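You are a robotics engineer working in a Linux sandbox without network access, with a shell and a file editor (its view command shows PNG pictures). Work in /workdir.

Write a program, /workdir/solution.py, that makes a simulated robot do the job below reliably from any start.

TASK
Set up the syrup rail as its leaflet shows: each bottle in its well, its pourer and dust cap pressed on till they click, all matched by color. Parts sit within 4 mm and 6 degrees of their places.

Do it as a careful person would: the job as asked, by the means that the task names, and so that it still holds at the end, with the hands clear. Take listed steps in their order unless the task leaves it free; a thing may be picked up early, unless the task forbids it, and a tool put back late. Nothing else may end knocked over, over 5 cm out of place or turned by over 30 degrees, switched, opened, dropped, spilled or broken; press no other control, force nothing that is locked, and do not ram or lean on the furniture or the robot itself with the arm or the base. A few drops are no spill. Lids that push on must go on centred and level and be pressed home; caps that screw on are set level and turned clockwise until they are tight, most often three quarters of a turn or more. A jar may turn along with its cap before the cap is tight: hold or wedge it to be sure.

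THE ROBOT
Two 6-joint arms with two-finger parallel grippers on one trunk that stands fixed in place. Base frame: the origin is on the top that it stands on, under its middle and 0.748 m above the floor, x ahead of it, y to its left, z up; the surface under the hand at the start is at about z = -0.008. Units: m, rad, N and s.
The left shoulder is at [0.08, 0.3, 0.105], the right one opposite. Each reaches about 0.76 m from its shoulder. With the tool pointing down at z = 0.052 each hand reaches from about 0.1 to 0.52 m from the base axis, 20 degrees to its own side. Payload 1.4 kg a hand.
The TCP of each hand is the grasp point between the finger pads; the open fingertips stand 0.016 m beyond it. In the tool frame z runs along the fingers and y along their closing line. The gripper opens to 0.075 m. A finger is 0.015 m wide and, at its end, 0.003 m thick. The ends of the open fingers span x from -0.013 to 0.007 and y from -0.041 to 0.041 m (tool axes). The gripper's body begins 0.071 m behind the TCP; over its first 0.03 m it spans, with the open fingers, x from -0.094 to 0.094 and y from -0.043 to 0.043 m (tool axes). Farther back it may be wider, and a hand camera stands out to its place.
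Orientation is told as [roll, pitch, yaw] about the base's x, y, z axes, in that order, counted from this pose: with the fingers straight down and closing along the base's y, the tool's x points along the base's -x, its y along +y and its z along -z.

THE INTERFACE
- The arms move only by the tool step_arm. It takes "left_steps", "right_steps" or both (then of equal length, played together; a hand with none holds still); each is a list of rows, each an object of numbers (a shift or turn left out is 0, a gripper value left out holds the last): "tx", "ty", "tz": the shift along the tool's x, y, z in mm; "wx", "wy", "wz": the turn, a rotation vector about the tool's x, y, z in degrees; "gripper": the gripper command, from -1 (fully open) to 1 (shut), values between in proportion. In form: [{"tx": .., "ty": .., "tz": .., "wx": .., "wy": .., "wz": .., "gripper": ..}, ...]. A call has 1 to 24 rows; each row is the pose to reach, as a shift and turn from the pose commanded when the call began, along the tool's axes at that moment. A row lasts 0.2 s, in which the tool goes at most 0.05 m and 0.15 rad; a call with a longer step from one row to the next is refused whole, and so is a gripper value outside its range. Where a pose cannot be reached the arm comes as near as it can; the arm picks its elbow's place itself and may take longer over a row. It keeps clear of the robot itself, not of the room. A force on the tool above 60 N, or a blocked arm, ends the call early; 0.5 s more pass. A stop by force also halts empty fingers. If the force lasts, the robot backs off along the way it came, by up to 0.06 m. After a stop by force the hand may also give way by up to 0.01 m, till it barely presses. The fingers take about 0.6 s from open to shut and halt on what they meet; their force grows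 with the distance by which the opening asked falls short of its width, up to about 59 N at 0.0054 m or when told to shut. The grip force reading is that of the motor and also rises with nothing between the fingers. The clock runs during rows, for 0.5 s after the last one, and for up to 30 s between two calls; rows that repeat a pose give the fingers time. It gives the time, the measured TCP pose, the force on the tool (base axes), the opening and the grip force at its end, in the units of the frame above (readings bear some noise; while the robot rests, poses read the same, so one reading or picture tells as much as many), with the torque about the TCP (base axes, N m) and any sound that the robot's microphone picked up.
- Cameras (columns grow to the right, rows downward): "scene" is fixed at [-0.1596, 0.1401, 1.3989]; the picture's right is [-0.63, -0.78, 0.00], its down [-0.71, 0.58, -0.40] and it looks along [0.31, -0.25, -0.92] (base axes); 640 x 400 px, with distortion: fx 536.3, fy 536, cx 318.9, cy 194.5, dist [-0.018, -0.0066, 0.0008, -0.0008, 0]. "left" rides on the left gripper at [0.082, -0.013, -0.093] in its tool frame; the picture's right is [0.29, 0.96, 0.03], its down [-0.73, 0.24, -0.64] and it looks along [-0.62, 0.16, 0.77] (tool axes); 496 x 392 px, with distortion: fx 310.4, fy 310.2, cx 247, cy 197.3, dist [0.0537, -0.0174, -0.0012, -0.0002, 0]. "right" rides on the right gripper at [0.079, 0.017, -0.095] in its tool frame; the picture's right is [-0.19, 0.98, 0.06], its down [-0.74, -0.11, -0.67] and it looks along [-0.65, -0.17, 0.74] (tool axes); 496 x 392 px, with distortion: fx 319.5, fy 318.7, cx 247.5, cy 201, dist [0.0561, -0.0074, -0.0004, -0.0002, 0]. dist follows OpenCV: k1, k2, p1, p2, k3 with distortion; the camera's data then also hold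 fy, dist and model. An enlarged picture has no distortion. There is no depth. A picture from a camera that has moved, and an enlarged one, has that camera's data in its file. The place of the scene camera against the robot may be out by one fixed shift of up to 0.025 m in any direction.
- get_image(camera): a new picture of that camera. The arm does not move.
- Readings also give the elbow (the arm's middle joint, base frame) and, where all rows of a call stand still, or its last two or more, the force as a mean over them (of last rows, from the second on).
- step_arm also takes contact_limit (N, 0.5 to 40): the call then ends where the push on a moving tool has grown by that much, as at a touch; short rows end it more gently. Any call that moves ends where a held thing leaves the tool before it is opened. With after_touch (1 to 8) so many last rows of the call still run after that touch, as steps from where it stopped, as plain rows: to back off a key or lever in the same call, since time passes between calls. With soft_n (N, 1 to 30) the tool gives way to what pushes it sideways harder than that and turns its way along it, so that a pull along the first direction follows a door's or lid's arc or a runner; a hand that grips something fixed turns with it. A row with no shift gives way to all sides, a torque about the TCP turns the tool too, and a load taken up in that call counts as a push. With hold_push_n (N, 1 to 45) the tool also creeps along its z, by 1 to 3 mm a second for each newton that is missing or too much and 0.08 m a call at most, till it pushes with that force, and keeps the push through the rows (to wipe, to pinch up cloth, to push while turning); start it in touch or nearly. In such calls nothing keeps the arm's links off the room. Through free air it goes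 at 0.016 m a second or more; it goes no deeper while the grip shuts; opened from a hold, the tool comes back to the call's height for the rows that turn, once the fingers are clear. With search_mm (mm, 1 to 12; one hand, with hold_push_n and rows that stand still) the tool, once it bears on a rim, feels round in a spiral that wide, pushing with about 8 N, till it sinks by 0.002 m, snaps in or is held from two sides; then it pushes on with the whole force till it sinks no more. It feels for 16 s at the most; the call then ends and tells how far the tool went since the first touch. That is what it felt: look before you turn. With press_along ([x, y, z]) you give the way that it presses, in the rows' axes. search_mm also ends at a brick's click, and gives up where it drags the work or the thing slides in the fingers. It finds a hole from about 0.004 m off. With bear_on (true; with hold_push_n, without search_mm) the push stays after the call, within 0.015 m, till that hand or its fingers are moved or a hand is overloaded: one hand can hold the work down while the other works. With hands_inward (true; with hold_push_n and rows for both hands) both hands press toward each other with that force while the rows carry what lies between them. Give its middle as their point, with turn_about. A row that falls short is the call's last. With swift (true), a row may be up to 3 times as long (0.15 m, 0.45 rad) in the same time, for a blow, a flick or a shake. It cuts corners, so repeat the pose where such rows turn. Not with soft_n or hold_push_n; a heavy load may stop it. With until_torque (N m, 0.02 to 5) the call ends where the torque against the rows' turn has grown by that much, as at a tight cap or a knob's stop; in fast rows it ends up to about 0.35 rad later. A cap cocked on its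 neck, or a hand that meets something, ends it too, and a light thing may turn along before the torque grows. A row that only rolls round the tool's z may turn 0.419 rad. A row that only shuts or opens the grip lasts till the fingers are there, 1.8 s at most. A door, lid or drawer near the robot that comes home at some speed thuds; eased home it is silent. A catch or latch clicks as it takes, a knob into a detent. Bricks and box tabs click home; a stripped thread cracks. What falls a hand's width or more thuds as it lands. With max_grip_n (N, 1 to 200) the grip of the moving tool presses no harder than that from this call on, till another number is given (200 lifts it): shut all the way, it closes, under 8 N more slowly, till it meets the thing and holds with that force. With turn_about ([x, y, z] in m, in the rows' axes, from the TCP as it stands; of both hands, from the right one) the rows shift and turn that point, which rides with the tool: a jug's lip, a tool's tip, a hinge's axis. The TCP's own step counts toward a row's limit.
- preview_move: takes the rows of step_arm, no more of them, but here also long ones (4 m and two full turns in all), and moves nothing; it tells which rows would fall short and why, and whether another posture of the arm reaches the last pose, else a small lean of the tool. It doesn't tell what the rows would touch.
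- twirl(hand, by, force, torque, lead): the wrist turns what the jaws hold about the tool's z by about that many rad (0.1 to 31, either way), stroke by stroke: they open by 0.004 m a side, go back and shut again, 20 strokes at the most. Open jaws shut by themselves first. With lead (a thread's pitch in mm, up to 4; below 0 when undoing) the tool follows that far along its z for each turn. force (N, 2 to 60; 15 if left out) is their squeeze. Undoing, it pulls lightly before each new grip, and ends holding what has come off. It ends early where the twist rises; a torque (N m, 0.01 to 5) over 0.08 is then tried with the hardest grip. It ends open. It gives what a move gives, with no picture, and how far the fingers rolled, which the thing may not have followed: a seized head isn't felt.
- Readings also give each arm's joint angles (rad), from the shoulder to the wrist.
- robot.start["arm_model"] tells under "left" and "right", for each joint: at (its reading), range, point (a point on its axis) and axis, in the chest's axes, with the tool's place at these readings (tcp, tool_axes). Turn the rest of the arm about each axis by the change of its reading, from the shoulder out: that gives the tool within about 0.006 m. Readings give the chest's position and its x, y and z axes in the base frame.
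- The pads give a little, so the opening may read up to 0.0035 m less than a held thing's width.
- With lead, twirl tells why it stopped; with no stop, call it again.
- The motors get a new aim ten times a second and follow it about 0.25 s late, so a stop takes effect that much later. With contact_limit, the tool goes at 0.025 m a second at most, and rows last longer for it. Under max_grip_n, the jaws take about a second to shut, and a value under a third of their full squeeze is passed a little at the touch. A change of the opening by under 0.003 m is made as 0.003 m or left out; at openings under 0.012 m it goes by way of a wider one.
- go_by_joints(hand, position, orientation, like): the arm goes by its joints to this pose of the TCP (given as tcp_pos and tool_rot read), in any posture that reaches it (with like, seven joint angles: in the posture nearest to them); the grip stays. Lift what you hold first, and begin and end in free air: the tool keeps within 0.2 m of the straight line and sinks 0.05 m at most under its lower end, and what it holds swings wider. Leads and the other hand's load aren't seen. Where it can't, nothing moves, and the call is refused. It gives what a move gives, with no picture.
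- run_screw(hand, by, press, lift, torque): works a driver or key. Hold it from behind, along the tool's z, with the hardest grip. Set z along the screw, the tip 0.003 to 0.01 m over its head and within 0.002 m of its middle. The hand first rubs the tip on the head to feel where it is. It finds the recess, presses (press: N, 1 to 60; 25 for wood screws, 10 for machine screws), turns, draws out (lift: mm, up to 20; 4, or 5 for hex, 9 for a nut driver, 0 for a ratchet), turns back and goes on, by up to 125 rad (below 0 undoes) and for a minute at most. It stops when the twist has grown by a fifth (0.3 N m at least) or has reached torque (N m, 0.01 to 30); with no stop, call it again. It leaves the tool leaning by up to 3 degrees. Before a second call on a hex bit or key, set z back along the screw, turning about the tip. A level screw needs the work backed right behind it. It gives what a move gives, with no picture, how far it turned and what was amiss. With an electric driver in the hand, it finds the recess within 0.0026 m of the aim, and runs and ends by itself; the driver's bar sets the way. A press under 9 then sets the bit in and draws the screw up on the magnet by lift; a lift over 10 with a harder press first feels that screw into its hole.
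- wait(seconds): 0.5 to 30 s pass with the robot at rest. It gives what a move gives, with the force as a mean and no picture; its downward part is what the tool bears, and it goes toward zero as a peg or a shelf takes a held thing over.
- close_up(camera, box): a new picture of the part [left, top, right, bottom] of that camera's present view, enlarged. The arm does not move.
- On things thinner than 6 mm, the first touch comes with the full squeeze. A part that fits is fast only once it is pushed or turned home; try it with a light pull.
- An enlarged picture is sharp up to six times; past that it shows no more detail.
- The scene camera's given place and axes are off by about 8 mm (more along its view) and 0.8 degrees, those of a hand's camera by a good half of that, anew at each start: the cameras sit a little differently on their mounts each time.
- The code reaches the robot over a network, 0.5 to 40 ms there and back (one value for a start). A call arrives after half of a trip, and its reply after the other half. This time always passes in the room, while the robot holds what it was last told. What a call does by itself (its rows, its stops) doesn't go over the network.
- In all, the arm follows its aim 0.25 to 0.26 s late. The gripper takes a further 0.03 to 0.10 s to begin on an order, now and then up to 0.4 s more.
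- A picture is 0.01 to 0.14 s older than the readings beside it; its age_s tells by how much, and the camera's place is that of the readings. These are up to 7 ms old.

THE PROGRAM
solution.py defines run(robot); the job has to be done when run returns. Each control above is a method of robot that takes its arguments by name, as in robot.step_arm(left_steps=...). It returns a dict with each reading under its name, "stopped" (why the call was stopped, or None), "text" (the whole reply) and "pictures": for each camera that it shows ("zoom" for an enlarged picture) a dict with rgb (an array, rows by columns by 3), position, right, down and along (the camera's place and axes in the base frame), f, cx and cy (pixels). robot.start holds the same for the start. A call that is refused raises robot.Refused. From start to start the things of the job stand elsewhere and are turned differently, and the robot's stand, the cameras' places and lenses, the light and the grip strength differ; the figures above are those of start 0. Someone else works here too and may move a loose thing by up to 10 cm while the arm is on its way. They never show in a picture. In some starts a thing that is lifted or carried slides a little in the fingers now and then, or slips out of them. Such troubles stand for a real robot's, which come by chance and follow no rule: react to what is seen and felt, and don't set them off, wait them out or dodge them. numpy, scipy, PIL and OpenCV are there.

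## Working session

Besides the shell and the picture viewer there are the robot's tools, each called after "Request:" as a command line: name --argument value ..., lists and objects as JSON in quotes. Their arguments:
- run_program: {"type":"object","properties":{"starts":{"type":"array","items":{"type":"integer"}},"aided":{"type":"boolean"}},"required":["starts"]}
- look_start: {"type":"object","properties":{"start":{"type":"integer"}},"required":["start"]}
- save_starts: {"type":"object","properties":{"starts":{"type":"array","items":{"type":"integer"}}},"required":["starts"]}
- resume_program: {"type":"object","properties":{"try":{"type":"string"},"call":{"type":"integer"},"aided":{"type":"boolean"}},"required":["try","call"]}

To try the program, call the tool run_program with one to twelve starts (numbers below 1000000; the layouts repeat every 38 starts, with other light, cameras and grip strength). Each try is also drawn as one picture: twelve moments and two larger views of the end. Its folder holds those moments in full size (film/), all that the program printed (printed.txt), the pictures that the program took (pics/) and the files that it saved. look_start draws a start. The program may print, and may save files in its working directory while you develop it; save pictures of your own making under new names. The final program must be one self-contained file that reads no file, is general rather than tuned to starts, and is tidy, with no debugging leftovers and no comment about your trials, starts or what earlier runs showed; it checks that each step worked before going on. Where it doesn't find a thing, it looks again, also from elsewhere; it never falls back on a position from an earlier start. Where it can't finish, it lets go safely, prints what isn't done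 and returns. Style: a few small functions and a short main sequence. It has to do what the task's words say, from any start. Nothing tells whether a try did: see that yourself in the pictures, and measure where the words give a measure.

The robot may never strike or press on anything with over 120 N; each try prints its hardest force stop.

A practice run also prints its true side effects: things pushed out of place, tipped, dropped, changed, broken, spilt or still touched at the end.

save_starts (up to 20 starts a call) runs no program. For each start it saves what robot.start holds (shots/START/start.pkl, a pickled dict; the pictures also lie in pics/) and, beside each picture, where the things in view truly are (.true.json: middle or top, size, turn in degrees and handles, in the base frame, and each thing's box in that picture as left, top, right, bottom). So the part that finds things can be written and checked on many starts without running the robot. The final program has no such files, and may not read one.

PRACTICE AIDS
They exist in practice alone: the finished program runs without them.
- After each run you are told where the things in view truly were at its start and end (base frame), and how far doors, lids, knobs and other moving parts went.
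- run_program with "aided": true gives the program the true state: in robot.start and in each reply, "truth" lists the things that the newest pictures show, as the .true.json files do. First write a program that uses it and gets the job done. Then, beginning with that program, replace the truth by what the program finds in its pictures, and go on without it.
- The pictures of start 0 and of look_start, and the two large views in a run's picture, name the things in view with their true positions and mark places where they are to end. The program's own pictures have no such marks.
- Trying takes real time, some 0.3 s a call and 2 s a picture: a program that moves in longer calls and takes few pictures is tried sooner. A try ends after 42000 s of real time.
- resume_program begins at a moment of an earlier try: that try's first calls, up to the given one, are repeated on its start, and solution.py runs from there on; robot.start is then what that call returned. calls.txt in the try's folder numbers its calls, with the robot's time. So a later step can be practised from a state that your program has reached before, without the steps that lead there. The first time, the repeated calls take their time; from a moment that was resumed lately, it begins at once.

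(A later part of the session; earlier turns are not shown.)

View /workdir/tmp/a.png

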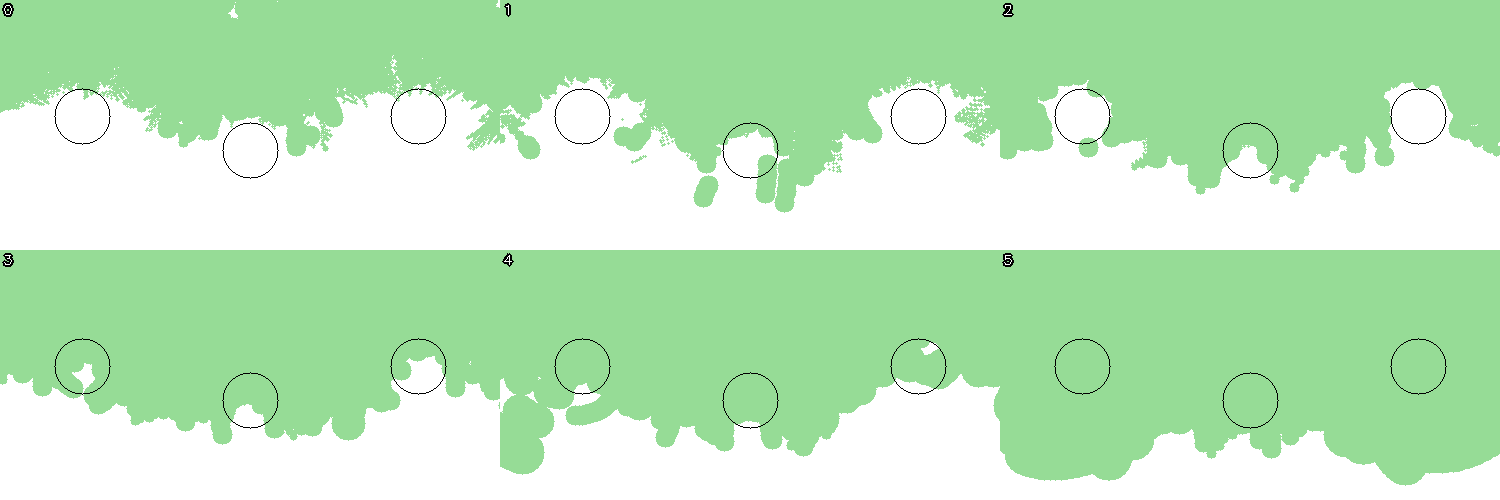

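```bash
cd /workdir && wc -l src/*.py && cat build.sh
```

```text
   390 src/arm.py
   111 src/calib.py
    72 src/debug.py
    27 src/exp0.py
    54 src/exp1.py
    20 src/exp10.py
    45 src/exp2.py
    73 src/exp3.py
    38 src/exp4.py
    42 src/exp5.py
    67 src/exp6.py
    24 src/exp7.py
    27 src/exp8.py
     8 src/exp9.py
   301 src/job.py
    89 src/kin.py
   103 src/plan.py
   201 src/room.py
   217 src/see.py
   221 src/shapes.py
  2130 total
#!/bin/bash
# usage: build.sh extra...   (development build with logging)
cd /workdir; F="src/kin.py src/arm.py src/shapes.py src/calib.py src/see.py src/room.py"
for f in plan job; do [ -f src/$f.py ] && F="$F src/$f.py"; done
cat $F src/debug.py "$@" > solution.py && python3 -m py_compile solution.py
```

```bash
cd /workdir && cat src/kin.py src/arm.py
```

```text
import copy
import itertools
from collections import namedtuple

import cv2
import numpy as np
from scipy.sparse.csgraph import dijkstra
from scipy.spatial import ConvexHull
from scipy.spatial.transform import Rotation as Rot

UP = np.array([0.0, 0.0, 1.0])
SIDE = {"left": 1.0, "right": -1.0}
DOWN_POSE = np.diag([-1.0, 1.0, -1.0])
UPPER, FORE, FORE_BEND, WRIST = 0.264, 0.25224, 0.24017, 0.074
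TCP_OFFSET = np.array([0.0440, 0.0, 0.1662])
Q_LOW = np.array([-2.583, -1.535, 0.035, -1.535, 0.035, -2.059])
Q_HIGH = np.array([3.019, 2.059, 3.054, 1.535, 3.106, 2.059])
SWING = np.array([0.5, 0.5, 0.4, 0.25, 0.18, 0.14])
RANDOM = np.random.default_rng(0)


def unit(v):
    v = np.asarray(v, float)
    return v / np.maximum(np.linalg.norm(v, axis=-1, keepdims=True), 1e-12)


def pose(R, p):
    T = np.zeros(np.broadcast_shapes(np.shape(R)[:-2], np.shape(p)[:-1]) + (4, 4))
    T[..., :3, :3], T[..., :3, 3], T[..., 3, 3] = R, p, 1.0
    return T


def chain(hand, q):
    """Tool pose, joint points and joint axes for (batches of) six joint angles."""
    q = np.asarray(q, float)
    side = SIDE[hand]
    a = [q[..., i, None] for i in range(6)]
    out = np.cos(a[0]) * [1, 0, 0] - side * np.sin(a[0]) * [0, 1, 0]
    normal = np.cross(UP, out)
    lean = lambda t: np.sin(t) * out + np.cos(t) * UP
    base = np.array([0.06, 0.3 * side, 0.105]) + 0 * out
    shoulder = base + 0.02 * out
    elbow = shoulder + UPPER * lean(a[1])
    wrist = elbow + FORE * lean(a[1] + a[2] - FORE_BEND)
    link = lean(a[1] + a[2] + a[3])
    centre = wrist + WRIST * link
    x0 = np.cross(normal, link)
    z = np.sin(a[4]) * link - side * np.cos(a[4]) * normal
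    x = np.cos(a[5]) * x0 - side * np.sin(a[5]) * np.cross(z, x0)
    R = np.stack([x, np.cross(z, x), z], -1)
    points = np.stack([base, shoulder, elbow, wrist, centre, centre], -2)
    axes = np.stack([-side * UP + 0 * out, normal, normal, normal, -side * x0, -side * z], -2)
    return pose(R, centre + R @ TCP_OFFSET), points, axes


def inverse(hand, T, zero_error=0.0):
    """Joint angles for (batches of) tool poses, and their margin to the limits (below 0: out of reach)."""
    side = SIDE[hand]
    x, z = T[..., :3, 0], T[..., :3, 2]
    centre = T[..., :3, 3] - T[..., :3, :3] @ TCP_OFFSET - [0.06, 0.3 * side, 0.105]
    out = unit(centre * [1, 1, 0])
    normal = np.cross(UP, out)
    dot = lambda u, v: (u * v).sum(-1)
    link = unit(z - dot(z, normal)[..., None] * normal)
    wrist = centre - WRIST * link - 0.02 * out
    far = np.linalg.norm(wrist, axis=-1)
    bend = np.arccos(np.clip((far ** 2 - UPPER ** 2 - FORE ** 2) / (2 * UPPER * FORE), -1, 1))
    q2 = np.arctan2(dot(wrist, out), wrist[..., 2]) - np.arctan2(FORE * np.sin(bend), UPPER + FORE * np.cos(bend))
    q3 = bend + FORE_BEND
    q4 = (np.arctan2(dot(link, out), link[..., 2]) - q2 - q3 + np.pi) % (2 * np.pi) - np.pi
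    x0 = np.cross(normal, link)
    q = np.stack([-side * np.arctan2(out[..., 1], out[..., 0]), q2, q3, q4,
                  np.arccos(np.clip(-side * dot(z, normal), -1, 1)),
                  np.arctan2(-side * dot(x, np.cross(z, x0)), dot(x, x0))], -1)
    return q, np.minimum(np.minimum(q - zero_error - Q_LOW, Q_HIGH - q + zero_error).min(-1), 0.5 * (bend - 0.2))


def jacobian(hand, q, point=None):
    """How a point that rides with the tool (the TCP unless given) moves with each joint."""
    T, points, axes = chain(hand, q)
    return np.cross(axes, (T[:3, 3] if point is None else point) - points).T


def read_pose(r, hand):
    return pose(Rot.from_euler("xyz", r[hand + "_tool_rot"]).as_matrix() @ DOWN_POSE, r[hand + "_tcp_pos"])


def read_joints(r, hand):
    return np.delete(np.array(r[hand + "_joint angles"], float), 2)


# ---------------------------------------------------------------- solids and clearance

class Trouble(Exception):
    """A step that did not work."""


def twist(v):
    """Pose from a shift and a rotation vector."""
    v = np.asarray(v, float)
    return pose(Rot.from_rotvec(v[..., 3:]).as_matrix(), v[..., :3])


def shifted(T, by):
    return pose(T[..., :3, :3], T[..., :3, 3] + by)


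def carry(T, points):
    """Points (n, 3) taken from the frame(s) T into its parent frame."""
    return points @ np.swapaxes(T[..., :3, :3], -1, -2) + T[..., None, :3, 3]


def frame(origin, z, toward=(0.8, 0.6, 0.001)):
    """Pose with the given z axis, whose x axis is as near as can be to `toward`."""
    z = unit(z)
    y = unit(np.cross(z, toward))
    return pose(np.stack(np.broadcast_arrays(np.cross(y, z), y, z), -1), origin)


def flat(x, y, z, yaw):
    return twist([x, y, z, 0, 0, yaw])


class Solid:
    """A box (three half sizes) or a cylinder (radius, half height) about `middle` in the frame T."""

    def __init__(self, T, middle, half):
        self.R, self.middle, self.half = T[:3, :3], T[:3, :3] @ middle + T[:3, 3], np.array(half)
        self.radius = np.linalg.norm(half)

    def distance(self, points):
        p = (points - self.middle) @ self.R
        if len(self.half) == 2:
            p = np.stack([np.hypot(p[..., 0], p[..., 1]), p[..., 2]], -1)
        d = np.abs(p) - self.half
        return np.sqrt((np.maximum(d, 0) ** 2).sum(-1)) + np.minimum(d.max(-1), 0)


class Hull:
    """The convex solid around some corners."""

    def __init__(self, corners):
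        self.planes = np.unique(ConvexHull(corners).equations.round(7), axis=0)
        self.middle, self.radius = np.mean(corners, 0), np.inf

    def distance(self, points):
        return (points @ self.planes[:, :3].T + self.planes[:, 3]).max(-1)

    def hides(self, eye, points):
        closing = (points - eye) @ self.planes[:, :3].T + 1e-15
        cut = -(self.planes[:, :3] @ eye + self.planes[:, 3]) / closing
        return np.where(closing < 0, cut, 0).max(-1) < np.where(closing > 0, cut, 1).min(-1)


def rod(a, b, radius):
    return Solid(frame((a + b) / 2, b - a), [0, 0, 0], [radius, np.linalg.norm(b - a) / 2 + 0.8 * radius])


# A finger's sections: z, least x, greatest x and thickness (tool axes).
FINGER = np.array([[0.016, -0.005, 0.0065, 0.003], [-0.010, -0.030, 0.007, 0.008],
                   [-0.035, -0.057, 0.007, 0.017], [-0.054, -0.095, 0.007, 0.024]])


def hand_balls(width, mount):
    """Balls (x, y, z, radius in tool axes) that fill the fingers, the gripper's body and its camera."""
    balls = []
    for z in (0.0145, 0.009, 0.002, -0.007, -0.018, -0.032, -0.046, -0.062):
        low, high, thick = (np.interp(-z, -FINGER[:, 0], column) for column in FINGER.T[1:])
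        balls += [[x, side * (width + thick) / 2, z, thick / 2] for side in (-1, 1)
                  for x in np.linspace(low + thick / 2, high - thick / 2, 3 + (z < 0.005))]
    balls += [[x, y, -0.076, 0.022] for x in (-0.078, -0.044, -0.01) for y in (-0.028, 0, 0.028)]
    lens = mount[:3, 3] - 0.012 * mount[:3, 2]
    balls += [[*lens, 0.023]] + [[*p, 0.012] for p in np.linspace(lens, [-0.02, 0, -0.13], 6)[1:-1]]
    return np.array(balls + [[-0.044, 0, z, 0.037] for z in (-0.12, -0.15, -0.18)])


def hand_blocks(width, margin):
    """Corners of convex blocks that cover the fingers and the palm (tool axes)."""
    grown = FINGER + margin * np.array([1, -1, 1, 1])
    blocks = [[[x, side * (width / 2 + y), z] for z, low, high, thick in grown[i:i + 2] for x in (low, high) for y in (0, thick)]
              for side in (-1, 1) for i in range(len(FINGER) - 1)]
    return np.array(blocks + [list(itertools.product((-0.1, -0.003), (-0.07, 0.07), (-0.056, -0.075)))])


# ---------------------------------------------------------------- pictures

class Picture:
    """An undistorted picture with its camera's pose."""

    def __init__(self, data, T):
        self.rgb, self.f, self.centre, self.T = data["rgb"], data["f"], np.array([data["cx"], data["cy"]]), T
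        self.blocks = []

    def without(self, block):
        """The same picture, less what a block covers."""
        masked = copy.copy(self)
        masked.blocks = self.blocks + [block]
        return masked

    def pixels(self, points):
        p = (points - self.T[:3, 3]) @ self.T[:3, :3]
        return self.f * p[..., :2] / np.maximum(p[..., 2:], 1e-4) + self.centre

    def rays(self, pixels):
        d = (np.asarray(pixels, float) - self.centre) / self.f
        return unit(np.concatenate([d, np.ones_like(d[..., :1])], -1)) @ self.T[:3, :3].T


def camera_pose(data):
    return pose(Rot.from_matrix(np.array([data["right"], data["down"], data["along"]]).T).as_matrix(), data["position"])


def sample(image, pixels):
    """Values of an image at an (n, m, 2) array of pixel places."""
    return cv2.remap(image, np.clip(pixels, -9, 9999).astype(np.float32), None, cv2.INTER_LINEAR)


# ---------------------------------------------------------------- one arm

STIFFNESS = np.array([80.0, 80.0, 80.0, 10.0, 10.0, 10.0])
GIVE = np.array([0.0008, 0.0045, 0.002])
FRICTION = np.array([0.006, 0.011, 0.017, 0.017, 0.009, 0.008])


def weight_torques(hand, q):
    """Rough torque of the arm's own weight about each joint."""
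    T, P, axes = chain(hand, q)
    x, z = T[..., :3, 0], T[..., :3, 2]
    masses = [(1.2, 2, (P[..., 1, :] + P[..., 2, :]) / 2), (1.0, 3, (P[..., 2, :] + P[..., 3, :]) / 2),
              (0.4, 4, P[..., 4, :]), (1.0, 6, P[..., 4, :] + 0.06 * z + 0.012 * x)]
    return sum((np.cross(at[..., None, :] - P, -9.81 * kg * UP) * axes).sum(-1) * (np.arange(6) < joints)
               for kg, joints, at in masses)


class Arm:
    """Moves one arm in true joint angles, which differ from the motors' readings by a calibrated error."""

    def __init__(self, robot, name, room):
        self.robot, self.name, self.room = robot, name, room
        self.lens = robot.start["pictures"][name]
        self.command = np.delete(robot.start["arm_model"][name]["at"], 2)
        self.told_mount = np.linalg.inv(chain(name, self.command)[0]) @ camera_pose(self.lens)
        self.mount = self.told_mount
        self.zero_error, self.give, self.drag = np.zeros(6), GIVE, np.outer([-1, 1], FRICTION)
        self.held = None
        self.note(robot.start)
        self.reset_command()

    def note(self, reply):
        """Take the joint angles from a reply, sharpened by the finer reading of the tool's place."""
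        q = read_joints(reply, self.name)
        J = jacobian(self.name, q)
        miss = np.array(reply[self.name + "_tcp_pos"]) - chain(self.name, q)[0][:3, 3]
        self.reading = q + J.T @ np.linalg.solve(J @ J.T + 0.03 * np.eye(3), miss)
        self.width = reply[self.name + "_width"]
        self.reply = reply

    def error(self, q, command):
        """True joint angles less the read ones: a zero error, and bending and play under the load."""
        load = weight_torques(self.name, q) - STIFFNESS * (command - q)
        return self.zero_error + np.repeat(self.give[:2], 3) * load + self.give[2] * np.tanh(load / 0.2)

    @property
    def q(self):
        return self.reading + self.error(self.reading, self.command)

    @property
    def T(self):
        return chain(self.name, self.q)[0]

    def solve(self, T):
        return inverse(self.name, T, self.zero_error)

    def reset_command(self):
        """Command the place where the arm is, so that the commanded pose is known again."""
        self.command = np.clip(self.reading, Q_LOW + 0.005, Q_HIGH - 0.005)
        T = chain(self.name, self.command)[0]
        angles = Rot.from_matrix(T[:3, :3] @ DOWN_POSE).as_euler("xyz")
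        self.note(self.robot.go_by_joints(hand=self.name, position=T[:3, 3].tolist(), orientation=angles.tolist(),
                                          like=np.insert(self.command, 2, 0).tolist()))

    def play(self, path, lead):
        """Send true joint angles as rows, with the motors' aims ahead of them by `lead`; gives the replies' text."""
        rough = path - self.zero_error
        aims = np.clip(path - self.error(rough, rough + lead) + lead, Q_LOW + 0.005, Q_HIGH - 0.005)
        text = ""
        for part in np.array_split(np.arange(len(aims)), (len(aims) + 23) // 24):
            steps = np.linalg.inv(chain(self.name, self.command)[0]) @ chain(self.name, aims[part])[0]
            numbers = np.c_[steps[:, :3, 3] * 1000, Rot.from_matrix(steps[:, :3, :3]).as_rotvec(degrees=True)]
            rows = [dict(zip(("tx", "ty", "tz", "wx", "wy", "wz"), row)) for row in numbers.tolist()]
            try:
                self.note(self.robot.step_arm(**{self.name + "_steps": rows}, swift=True))
                self.command = aims[part[-1]]
                text += self.reply["text"]
                why = self.reply["stopped"] or np.abs(self.q - path[part[-1]]).max() > 0.2 and "it fell short"
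            except self.robot.Refused as refusal:
                why = refusal
            if why:
                log("STOP", why, self.reading, aims[part], self.reply["text"])
                self.reset_command()
                raise Trouble(f"the {self.name} arm was stopped: {why}")
        return text

    def set_grip(self, width, **options):
        rows = [{"gripper": float(np.clip(1 - 2 * width / 0.075, -1, 1))}]
        self.note(self.robot.step_arm(**{self.name + "_steps": rows}, **options))

    def solids(self):
        T, P, _ = chain(self.name, self.q)
        return [rod(P[0] - 0.08 * UP, P[0], 0.055), rod(P[1], P[2], 0.05), rod(P[2], P[3], 0.065),
                rod(P[3], P[4], 0.08), Solid(T, [0.005, 0, -0.07], [0.105, 0.065, 0.09])]

    def clearance(self, q, width=None, skip=()):
        """Least distance of the arm and its load from everything else, for joint angles (n, 6).

        With a width, the hand is taken to be empty and opened so far."""
        T, P, axes = chain(self.name, q)
        balls = hand_balls(self.width if width is None else width, self.mount)
        if width is None and self.held:
            balls = np.r_[self.held.balls(), balls]
        hand = carry(T, balls[:, :3])
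        along = lambda a, b, u: P[:, a, None] + np.array(u)[:, None] * (P[:, b, None] - P[:, a, None])
        motor = P[:, 4] + 0.06 * SIDE[self.name] * axes[:, 4]
        points = np.concatenate([hand, along(2, 3, [0, 0.25, 0.5, 0.75, 1]), motor[:, None]], 1)
        radii = np.r_[balls[:, 3], 0.05, 0.04, 0.035, 0.035, 0.04, 0.04]
        low, high = points.min(0) - radii[:, None], points.max(0) + radii[:, None]
        gaps = []
        for solid in self.room.solids(self, skip):
            near = np.linalg.norm(np.clip(solid.middle, low, high) - solid.middle, axis=1) < solid.radius + 0.05
            gaps.append((solid.distance(points[:, near]) - radii[near]).min(1, initial=0.05))
        own = np.concatenate([P[:, :1] - 0.06 * UP, along(1, 2, [0, 0.2, 0.4, 0.6, 0.8, 1]), along(2, 3, [0.3, 0.55])], 1)
        apart = np.linalg.norm(hand[:, :-3, None] - own[:, None], axis=-1) - balls[:-3, 3, None] - 0.042
        return np.min(gaps + [apart.min((1, 2))], 0)

    def route(self, goal):
        """Corners of a free way in joint space, from a lazily checked graph of random postures."""
        ends = np.array([self.q, goal])
        least = self.clearance(ends) - 0.002

        def free(q, room):
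            return self.clearance(q) > np.minimum((least + 5 * room * np.abs(q[:, None] - ends) @ SWING).min(1), room)

        def passable(a, b, room):
            return free(np.linspace(a, b, 3 + int(np.abs(b - a) @ SWING / 0.012)), room).all()

        if passable(*ends, 0.025):
            return ends
        for room, spread in itertools.product((0.025, 0.016, 0.008), (0.15, 0.3, 0.6)):
            q = ends[0] + np.clip(RANDOM.uniform(-0.4, 1.4, (400, 1)), 0, 1) * (goal - ends[0])
            q = np.clip(q + spread * RANDOM.normal([0, -0.5, -0.5, 0, 0, 0], 1, (400, 6)), Q_LOW + 0.25, Q_HIGH - 0.25)
            q[:, 2] = np.maximum(q[:, 2], 0.6)
            T = chain(self.name, ends)[0][:, None]
            away = RANDOM.uniform(0, 0.1, (2, 30, 1)) * UP - RANDOM.uniform(0, 0.1, (2, 30, 1)) * T[..., :3, 2]
            exits, margin = self.solve(shifted(T, away + RANDOM.normal(0, 0.05 * spread, away.shape)).reshape(-1, 4, 4))
            nodes = np.r_[ends, RANDOM.permutation(exits[(margin > 0.03) & free(exits, room)])[:20], q[free(q, room + 0.005)][:35]]
            cost = np.linalg.norm((nodes[:, None] - nodes) * SWING, axis=-1) + 0.03
            checked = set()
            for _ in range(200):
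                before = dijkstra(cost, indices=1, return_predecessors=True)[1]
                if before[0] < 0:
                    break
                way = [0]
                while way[-1] != 1:
                    way.append(before[way[-1]])
                legs = set(zip(way, way[1:]))
                for a, b in legs - checked:
                    cost[a, b] = cost[b, a] = cost[a, b] * passable(nodes[a], nodes[b], room)
                if all(cost[leg] for leg in legs):
                    return nodes[way]
                checked |= legs
        raise Trouble(f"the {self.name} arm has no free way")

    def paced(self, q, speed):
        """Rows along a finely given path, eased at both ends."""
        T = chain(self.name, q)[0]
        steps = np.linalg.inv(T[:-1]) @ T[1:]
        rows = np.max([np.linalg.norm(steps[:, :3, 3], axis=1) / (0.2 * speed), np.abs(np.diff(q, axis=0)).max(1) / 0.22,
                       Rot.from_matrix(steps[:, :3, :3]).magnitude() / 0.26], 0)
        clock = np.r_[0, np.cumsum(rows + 1e-9)]
        pace = np.r_[0.5, np.ones(int(clock[-1])), 0.5]
        times = np.cumsum(pace) / pace.sum() * clock[-1]
        return np.stack([np.interp(times, clock, joint) for joint in q.T], 1)

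    def go(self, goal):
        """Travel to joint angles by a free way, creeping where it is narrow."""
        corners = self.route(goal)
        for a, b in zip(corners, corners[1:]):
            q = np.linspace(a, b, 40)
            wide = np.flatnonzero(self.clearance(q) > 0.02)
            first, last = wide[[0, -1]] if len(wide) > 4 else (39, 39)
            if first > 0:
                self.creep(self.paced(q[:first + 1], 0.05), free=False)
            if last > first:
                self.play(self.paced(q[first:last + 1], 0.17 if self.held else 0.25), self.drag.mean(0))
            if last < 39:
                self.creep(self.paced(q[last:], 0.05), free=False)

    def rest(self, seconds=0.5):
        self.note(self.robot.wait(seconds=seconds))

    def feel_friction(self):
        """Rock the joints, with the tool nearly still, to learn how far each aim must lead to move its joint either way."""
        q, middle = self.q, self.drag.mean(0)
        sways = np.array(list(itertools.product((1, -1), repeat=6))) * (FRICTION + 0.014)
        sway = sways[np.argmin(np.linalg.norm(np.sign(sways) @ jacobian(self.name, q).T, axis=1))]
        leads = []
        for lead in (middle + sway, middle - sway):
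            self.play(np.tile(q, (3, 1)), lead)
            leads.append(self.command - self.reading)
        self.drag = np.mean(leads, 0) + np.outer([-1, 1], (np.ptp(leads, axis=0) + np.ptp(self.drag, axis=0)) / 4)

    def creep(self, path, free=True):
        """Follow joint angles exactly, leading each joint by its friction, which is learnt anew in free air."""
        path = np.r_[[self.q], path]
        moving = np.ptp(path, axis=0) * np.maximum(np.linalg.norm(jacobian(self.name, self.q), axis=0), 0.1) > 0.0004
        forward = np.diff(path, axis=0) > 0
        lead = np.where(moving, np.where(forward, self.drag[1], self.drag[0]), self.drag.mean(0))
        text = self.play(np.r_[path, path[[-1, -1]]], np.r_[lead[:1], lead, lead[[-1, -1]]])
        if free:
            self.drag[forward[-1] * 1, np.arange(6)] += 0.5 * moving * (self.command - self.reading - lead[-1])
        return text

    def glide(self, T, speed=0.025, free=True):
        """Creep to a pose in a straight line."""
        step = np.linalg.inv(self.T) @ T
        way = np.r_[step[:3, 3], Rot.from_matrix(step[:3, :3]).as_rotvec()]
        q, margin = self.solve(self.T @ twist(np.linspace(0 * way, way, 20)))
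        if margin.min() < -0.03:
            raise Trouble(f"the {self.name} arm cannot reach")
        return self.creep(self.paced(q, speed), free)

    def look(self, target=None, radius=None, margin=0.0015):
        """A picture of the hand's camera: all that it sees, or enlarged about a target."""
        size = np.array(self.lens["rgb"].shape[1::-1])
        box = np.r_[0, 0, size]
        if target is not None:
            whole = Picture(self.lens, self.T @ self.mount)
            half = np.clip(whole.f * radius / np.linalg.norm(target - whole.T[:3, 3]), 33, size[1] / 2) * size / size[1]
            middle = np.clip(whole.pixels(target), half, size - half)
            box = np.r_[middle - half, middle + half]
        data = self.robot.close_up(camera=self.name, box=np.round(box).astype(int).tolist())["pictures"]["zoom"]
        reading = inverse(self.name, camera_pose(data) @ np.linalg.inv(self.told_mount))[0]
        picture = Picture(data, chain(self.name, reading + self.error(reading, self.command))[0] @ self.mount)
        picture.hand, picture.reading, picture.command, picture.width = self.name, reading, self.command, self.width
        picture.blocks = [Hull(carry(picture.T @ np.linalg.inv(self.mount), block)) for block in hand_blocks(self.width, margin)]
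        return picture

    def sees(self, q, points):
        """Which points (k, 3) the camera sees past its own hand in each posture (n, 6)."""
        own = Picture({**self.lens, "f": 1.1 * self.lens["f"]}, self.mount)
        own.blocks = [Hull(block) for block in hand_blocks(self.width, 0.004)]
        local = carry(np.linalg.inv(chain(self.name, q)[0]), points).reshape(-1, 3)
        return in_sight(own, local, [self.held] if self.held else []).reshape(len(q), len(points))

    def viewpoints(self, points, near, far, skip=(), around=None):
        """Random free postures that face some points, the ways from those to the camera, and the share seen of them."""
        target = points.mean(0)
        back = unit(RANDOM.normal(size=(12000, 3)) + 0.7 * UP)
        sight = frame(np.zeros(3), RANDOM.uniform([-0.45, -0.42, 1], [0.45, -0.1, 1], back.shape))
        cameras = frame(target + back * RANDOM.uniform(near, far, (len(back), 1)), -back, RANDOM.normal(size=back.shape))
        T = cameras @ np.linalg.inv(self.mount @ sight)
        if around is not None:
            T = np.r_[chain(self.name, around + RANDOM.normal(size=(600, 6)) * RANDOM.uniform(0.02, 0.07, (600, 1)) / SWING)[0], T]
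        q, margin = self.solve(T)
        q = q[(margin > 0.08) & (strain(q) < 1)][:900]
        q = np.r_[[self.q], q]
        q = q[self.clearance(q) > 0.028]
        if not len(q):
            raise Trouble(f"the {self.name} camera finds no place to look from")
        eyes = (chain(self.name, q)[0] @ self.mount)[:, :3, 3]
        lines = target + np.linspace(0.15, 0.9, 20)[:, None, None] * (eyes - target)
        gap = np.min([solid.distance(lines).min(0) for solid in self.room.solids(self, skip)], 0)
        return q, eyes - target, self.sees(q, points).mean(1) * np.clip(0.5 + gap / 0.02, 0.1, 1)


def strain(q):
    """How near postures come to those in which the arm is inexact: folded back, stretched, or with the wrist in line."""
    return (((-0.5 - q[..., 1]) / 0.5).clip(0) ** 2 + ((0.85 - q[..., 2]) / 0.35).clip(0) ** 2
            + ((0.65 - np.sin(q[..., 4])) / 0.27).clip(0) ** 2 + ((np.abs(q[..., 0]) - 1.7) / 0.4).clip(0) ** 2)
```

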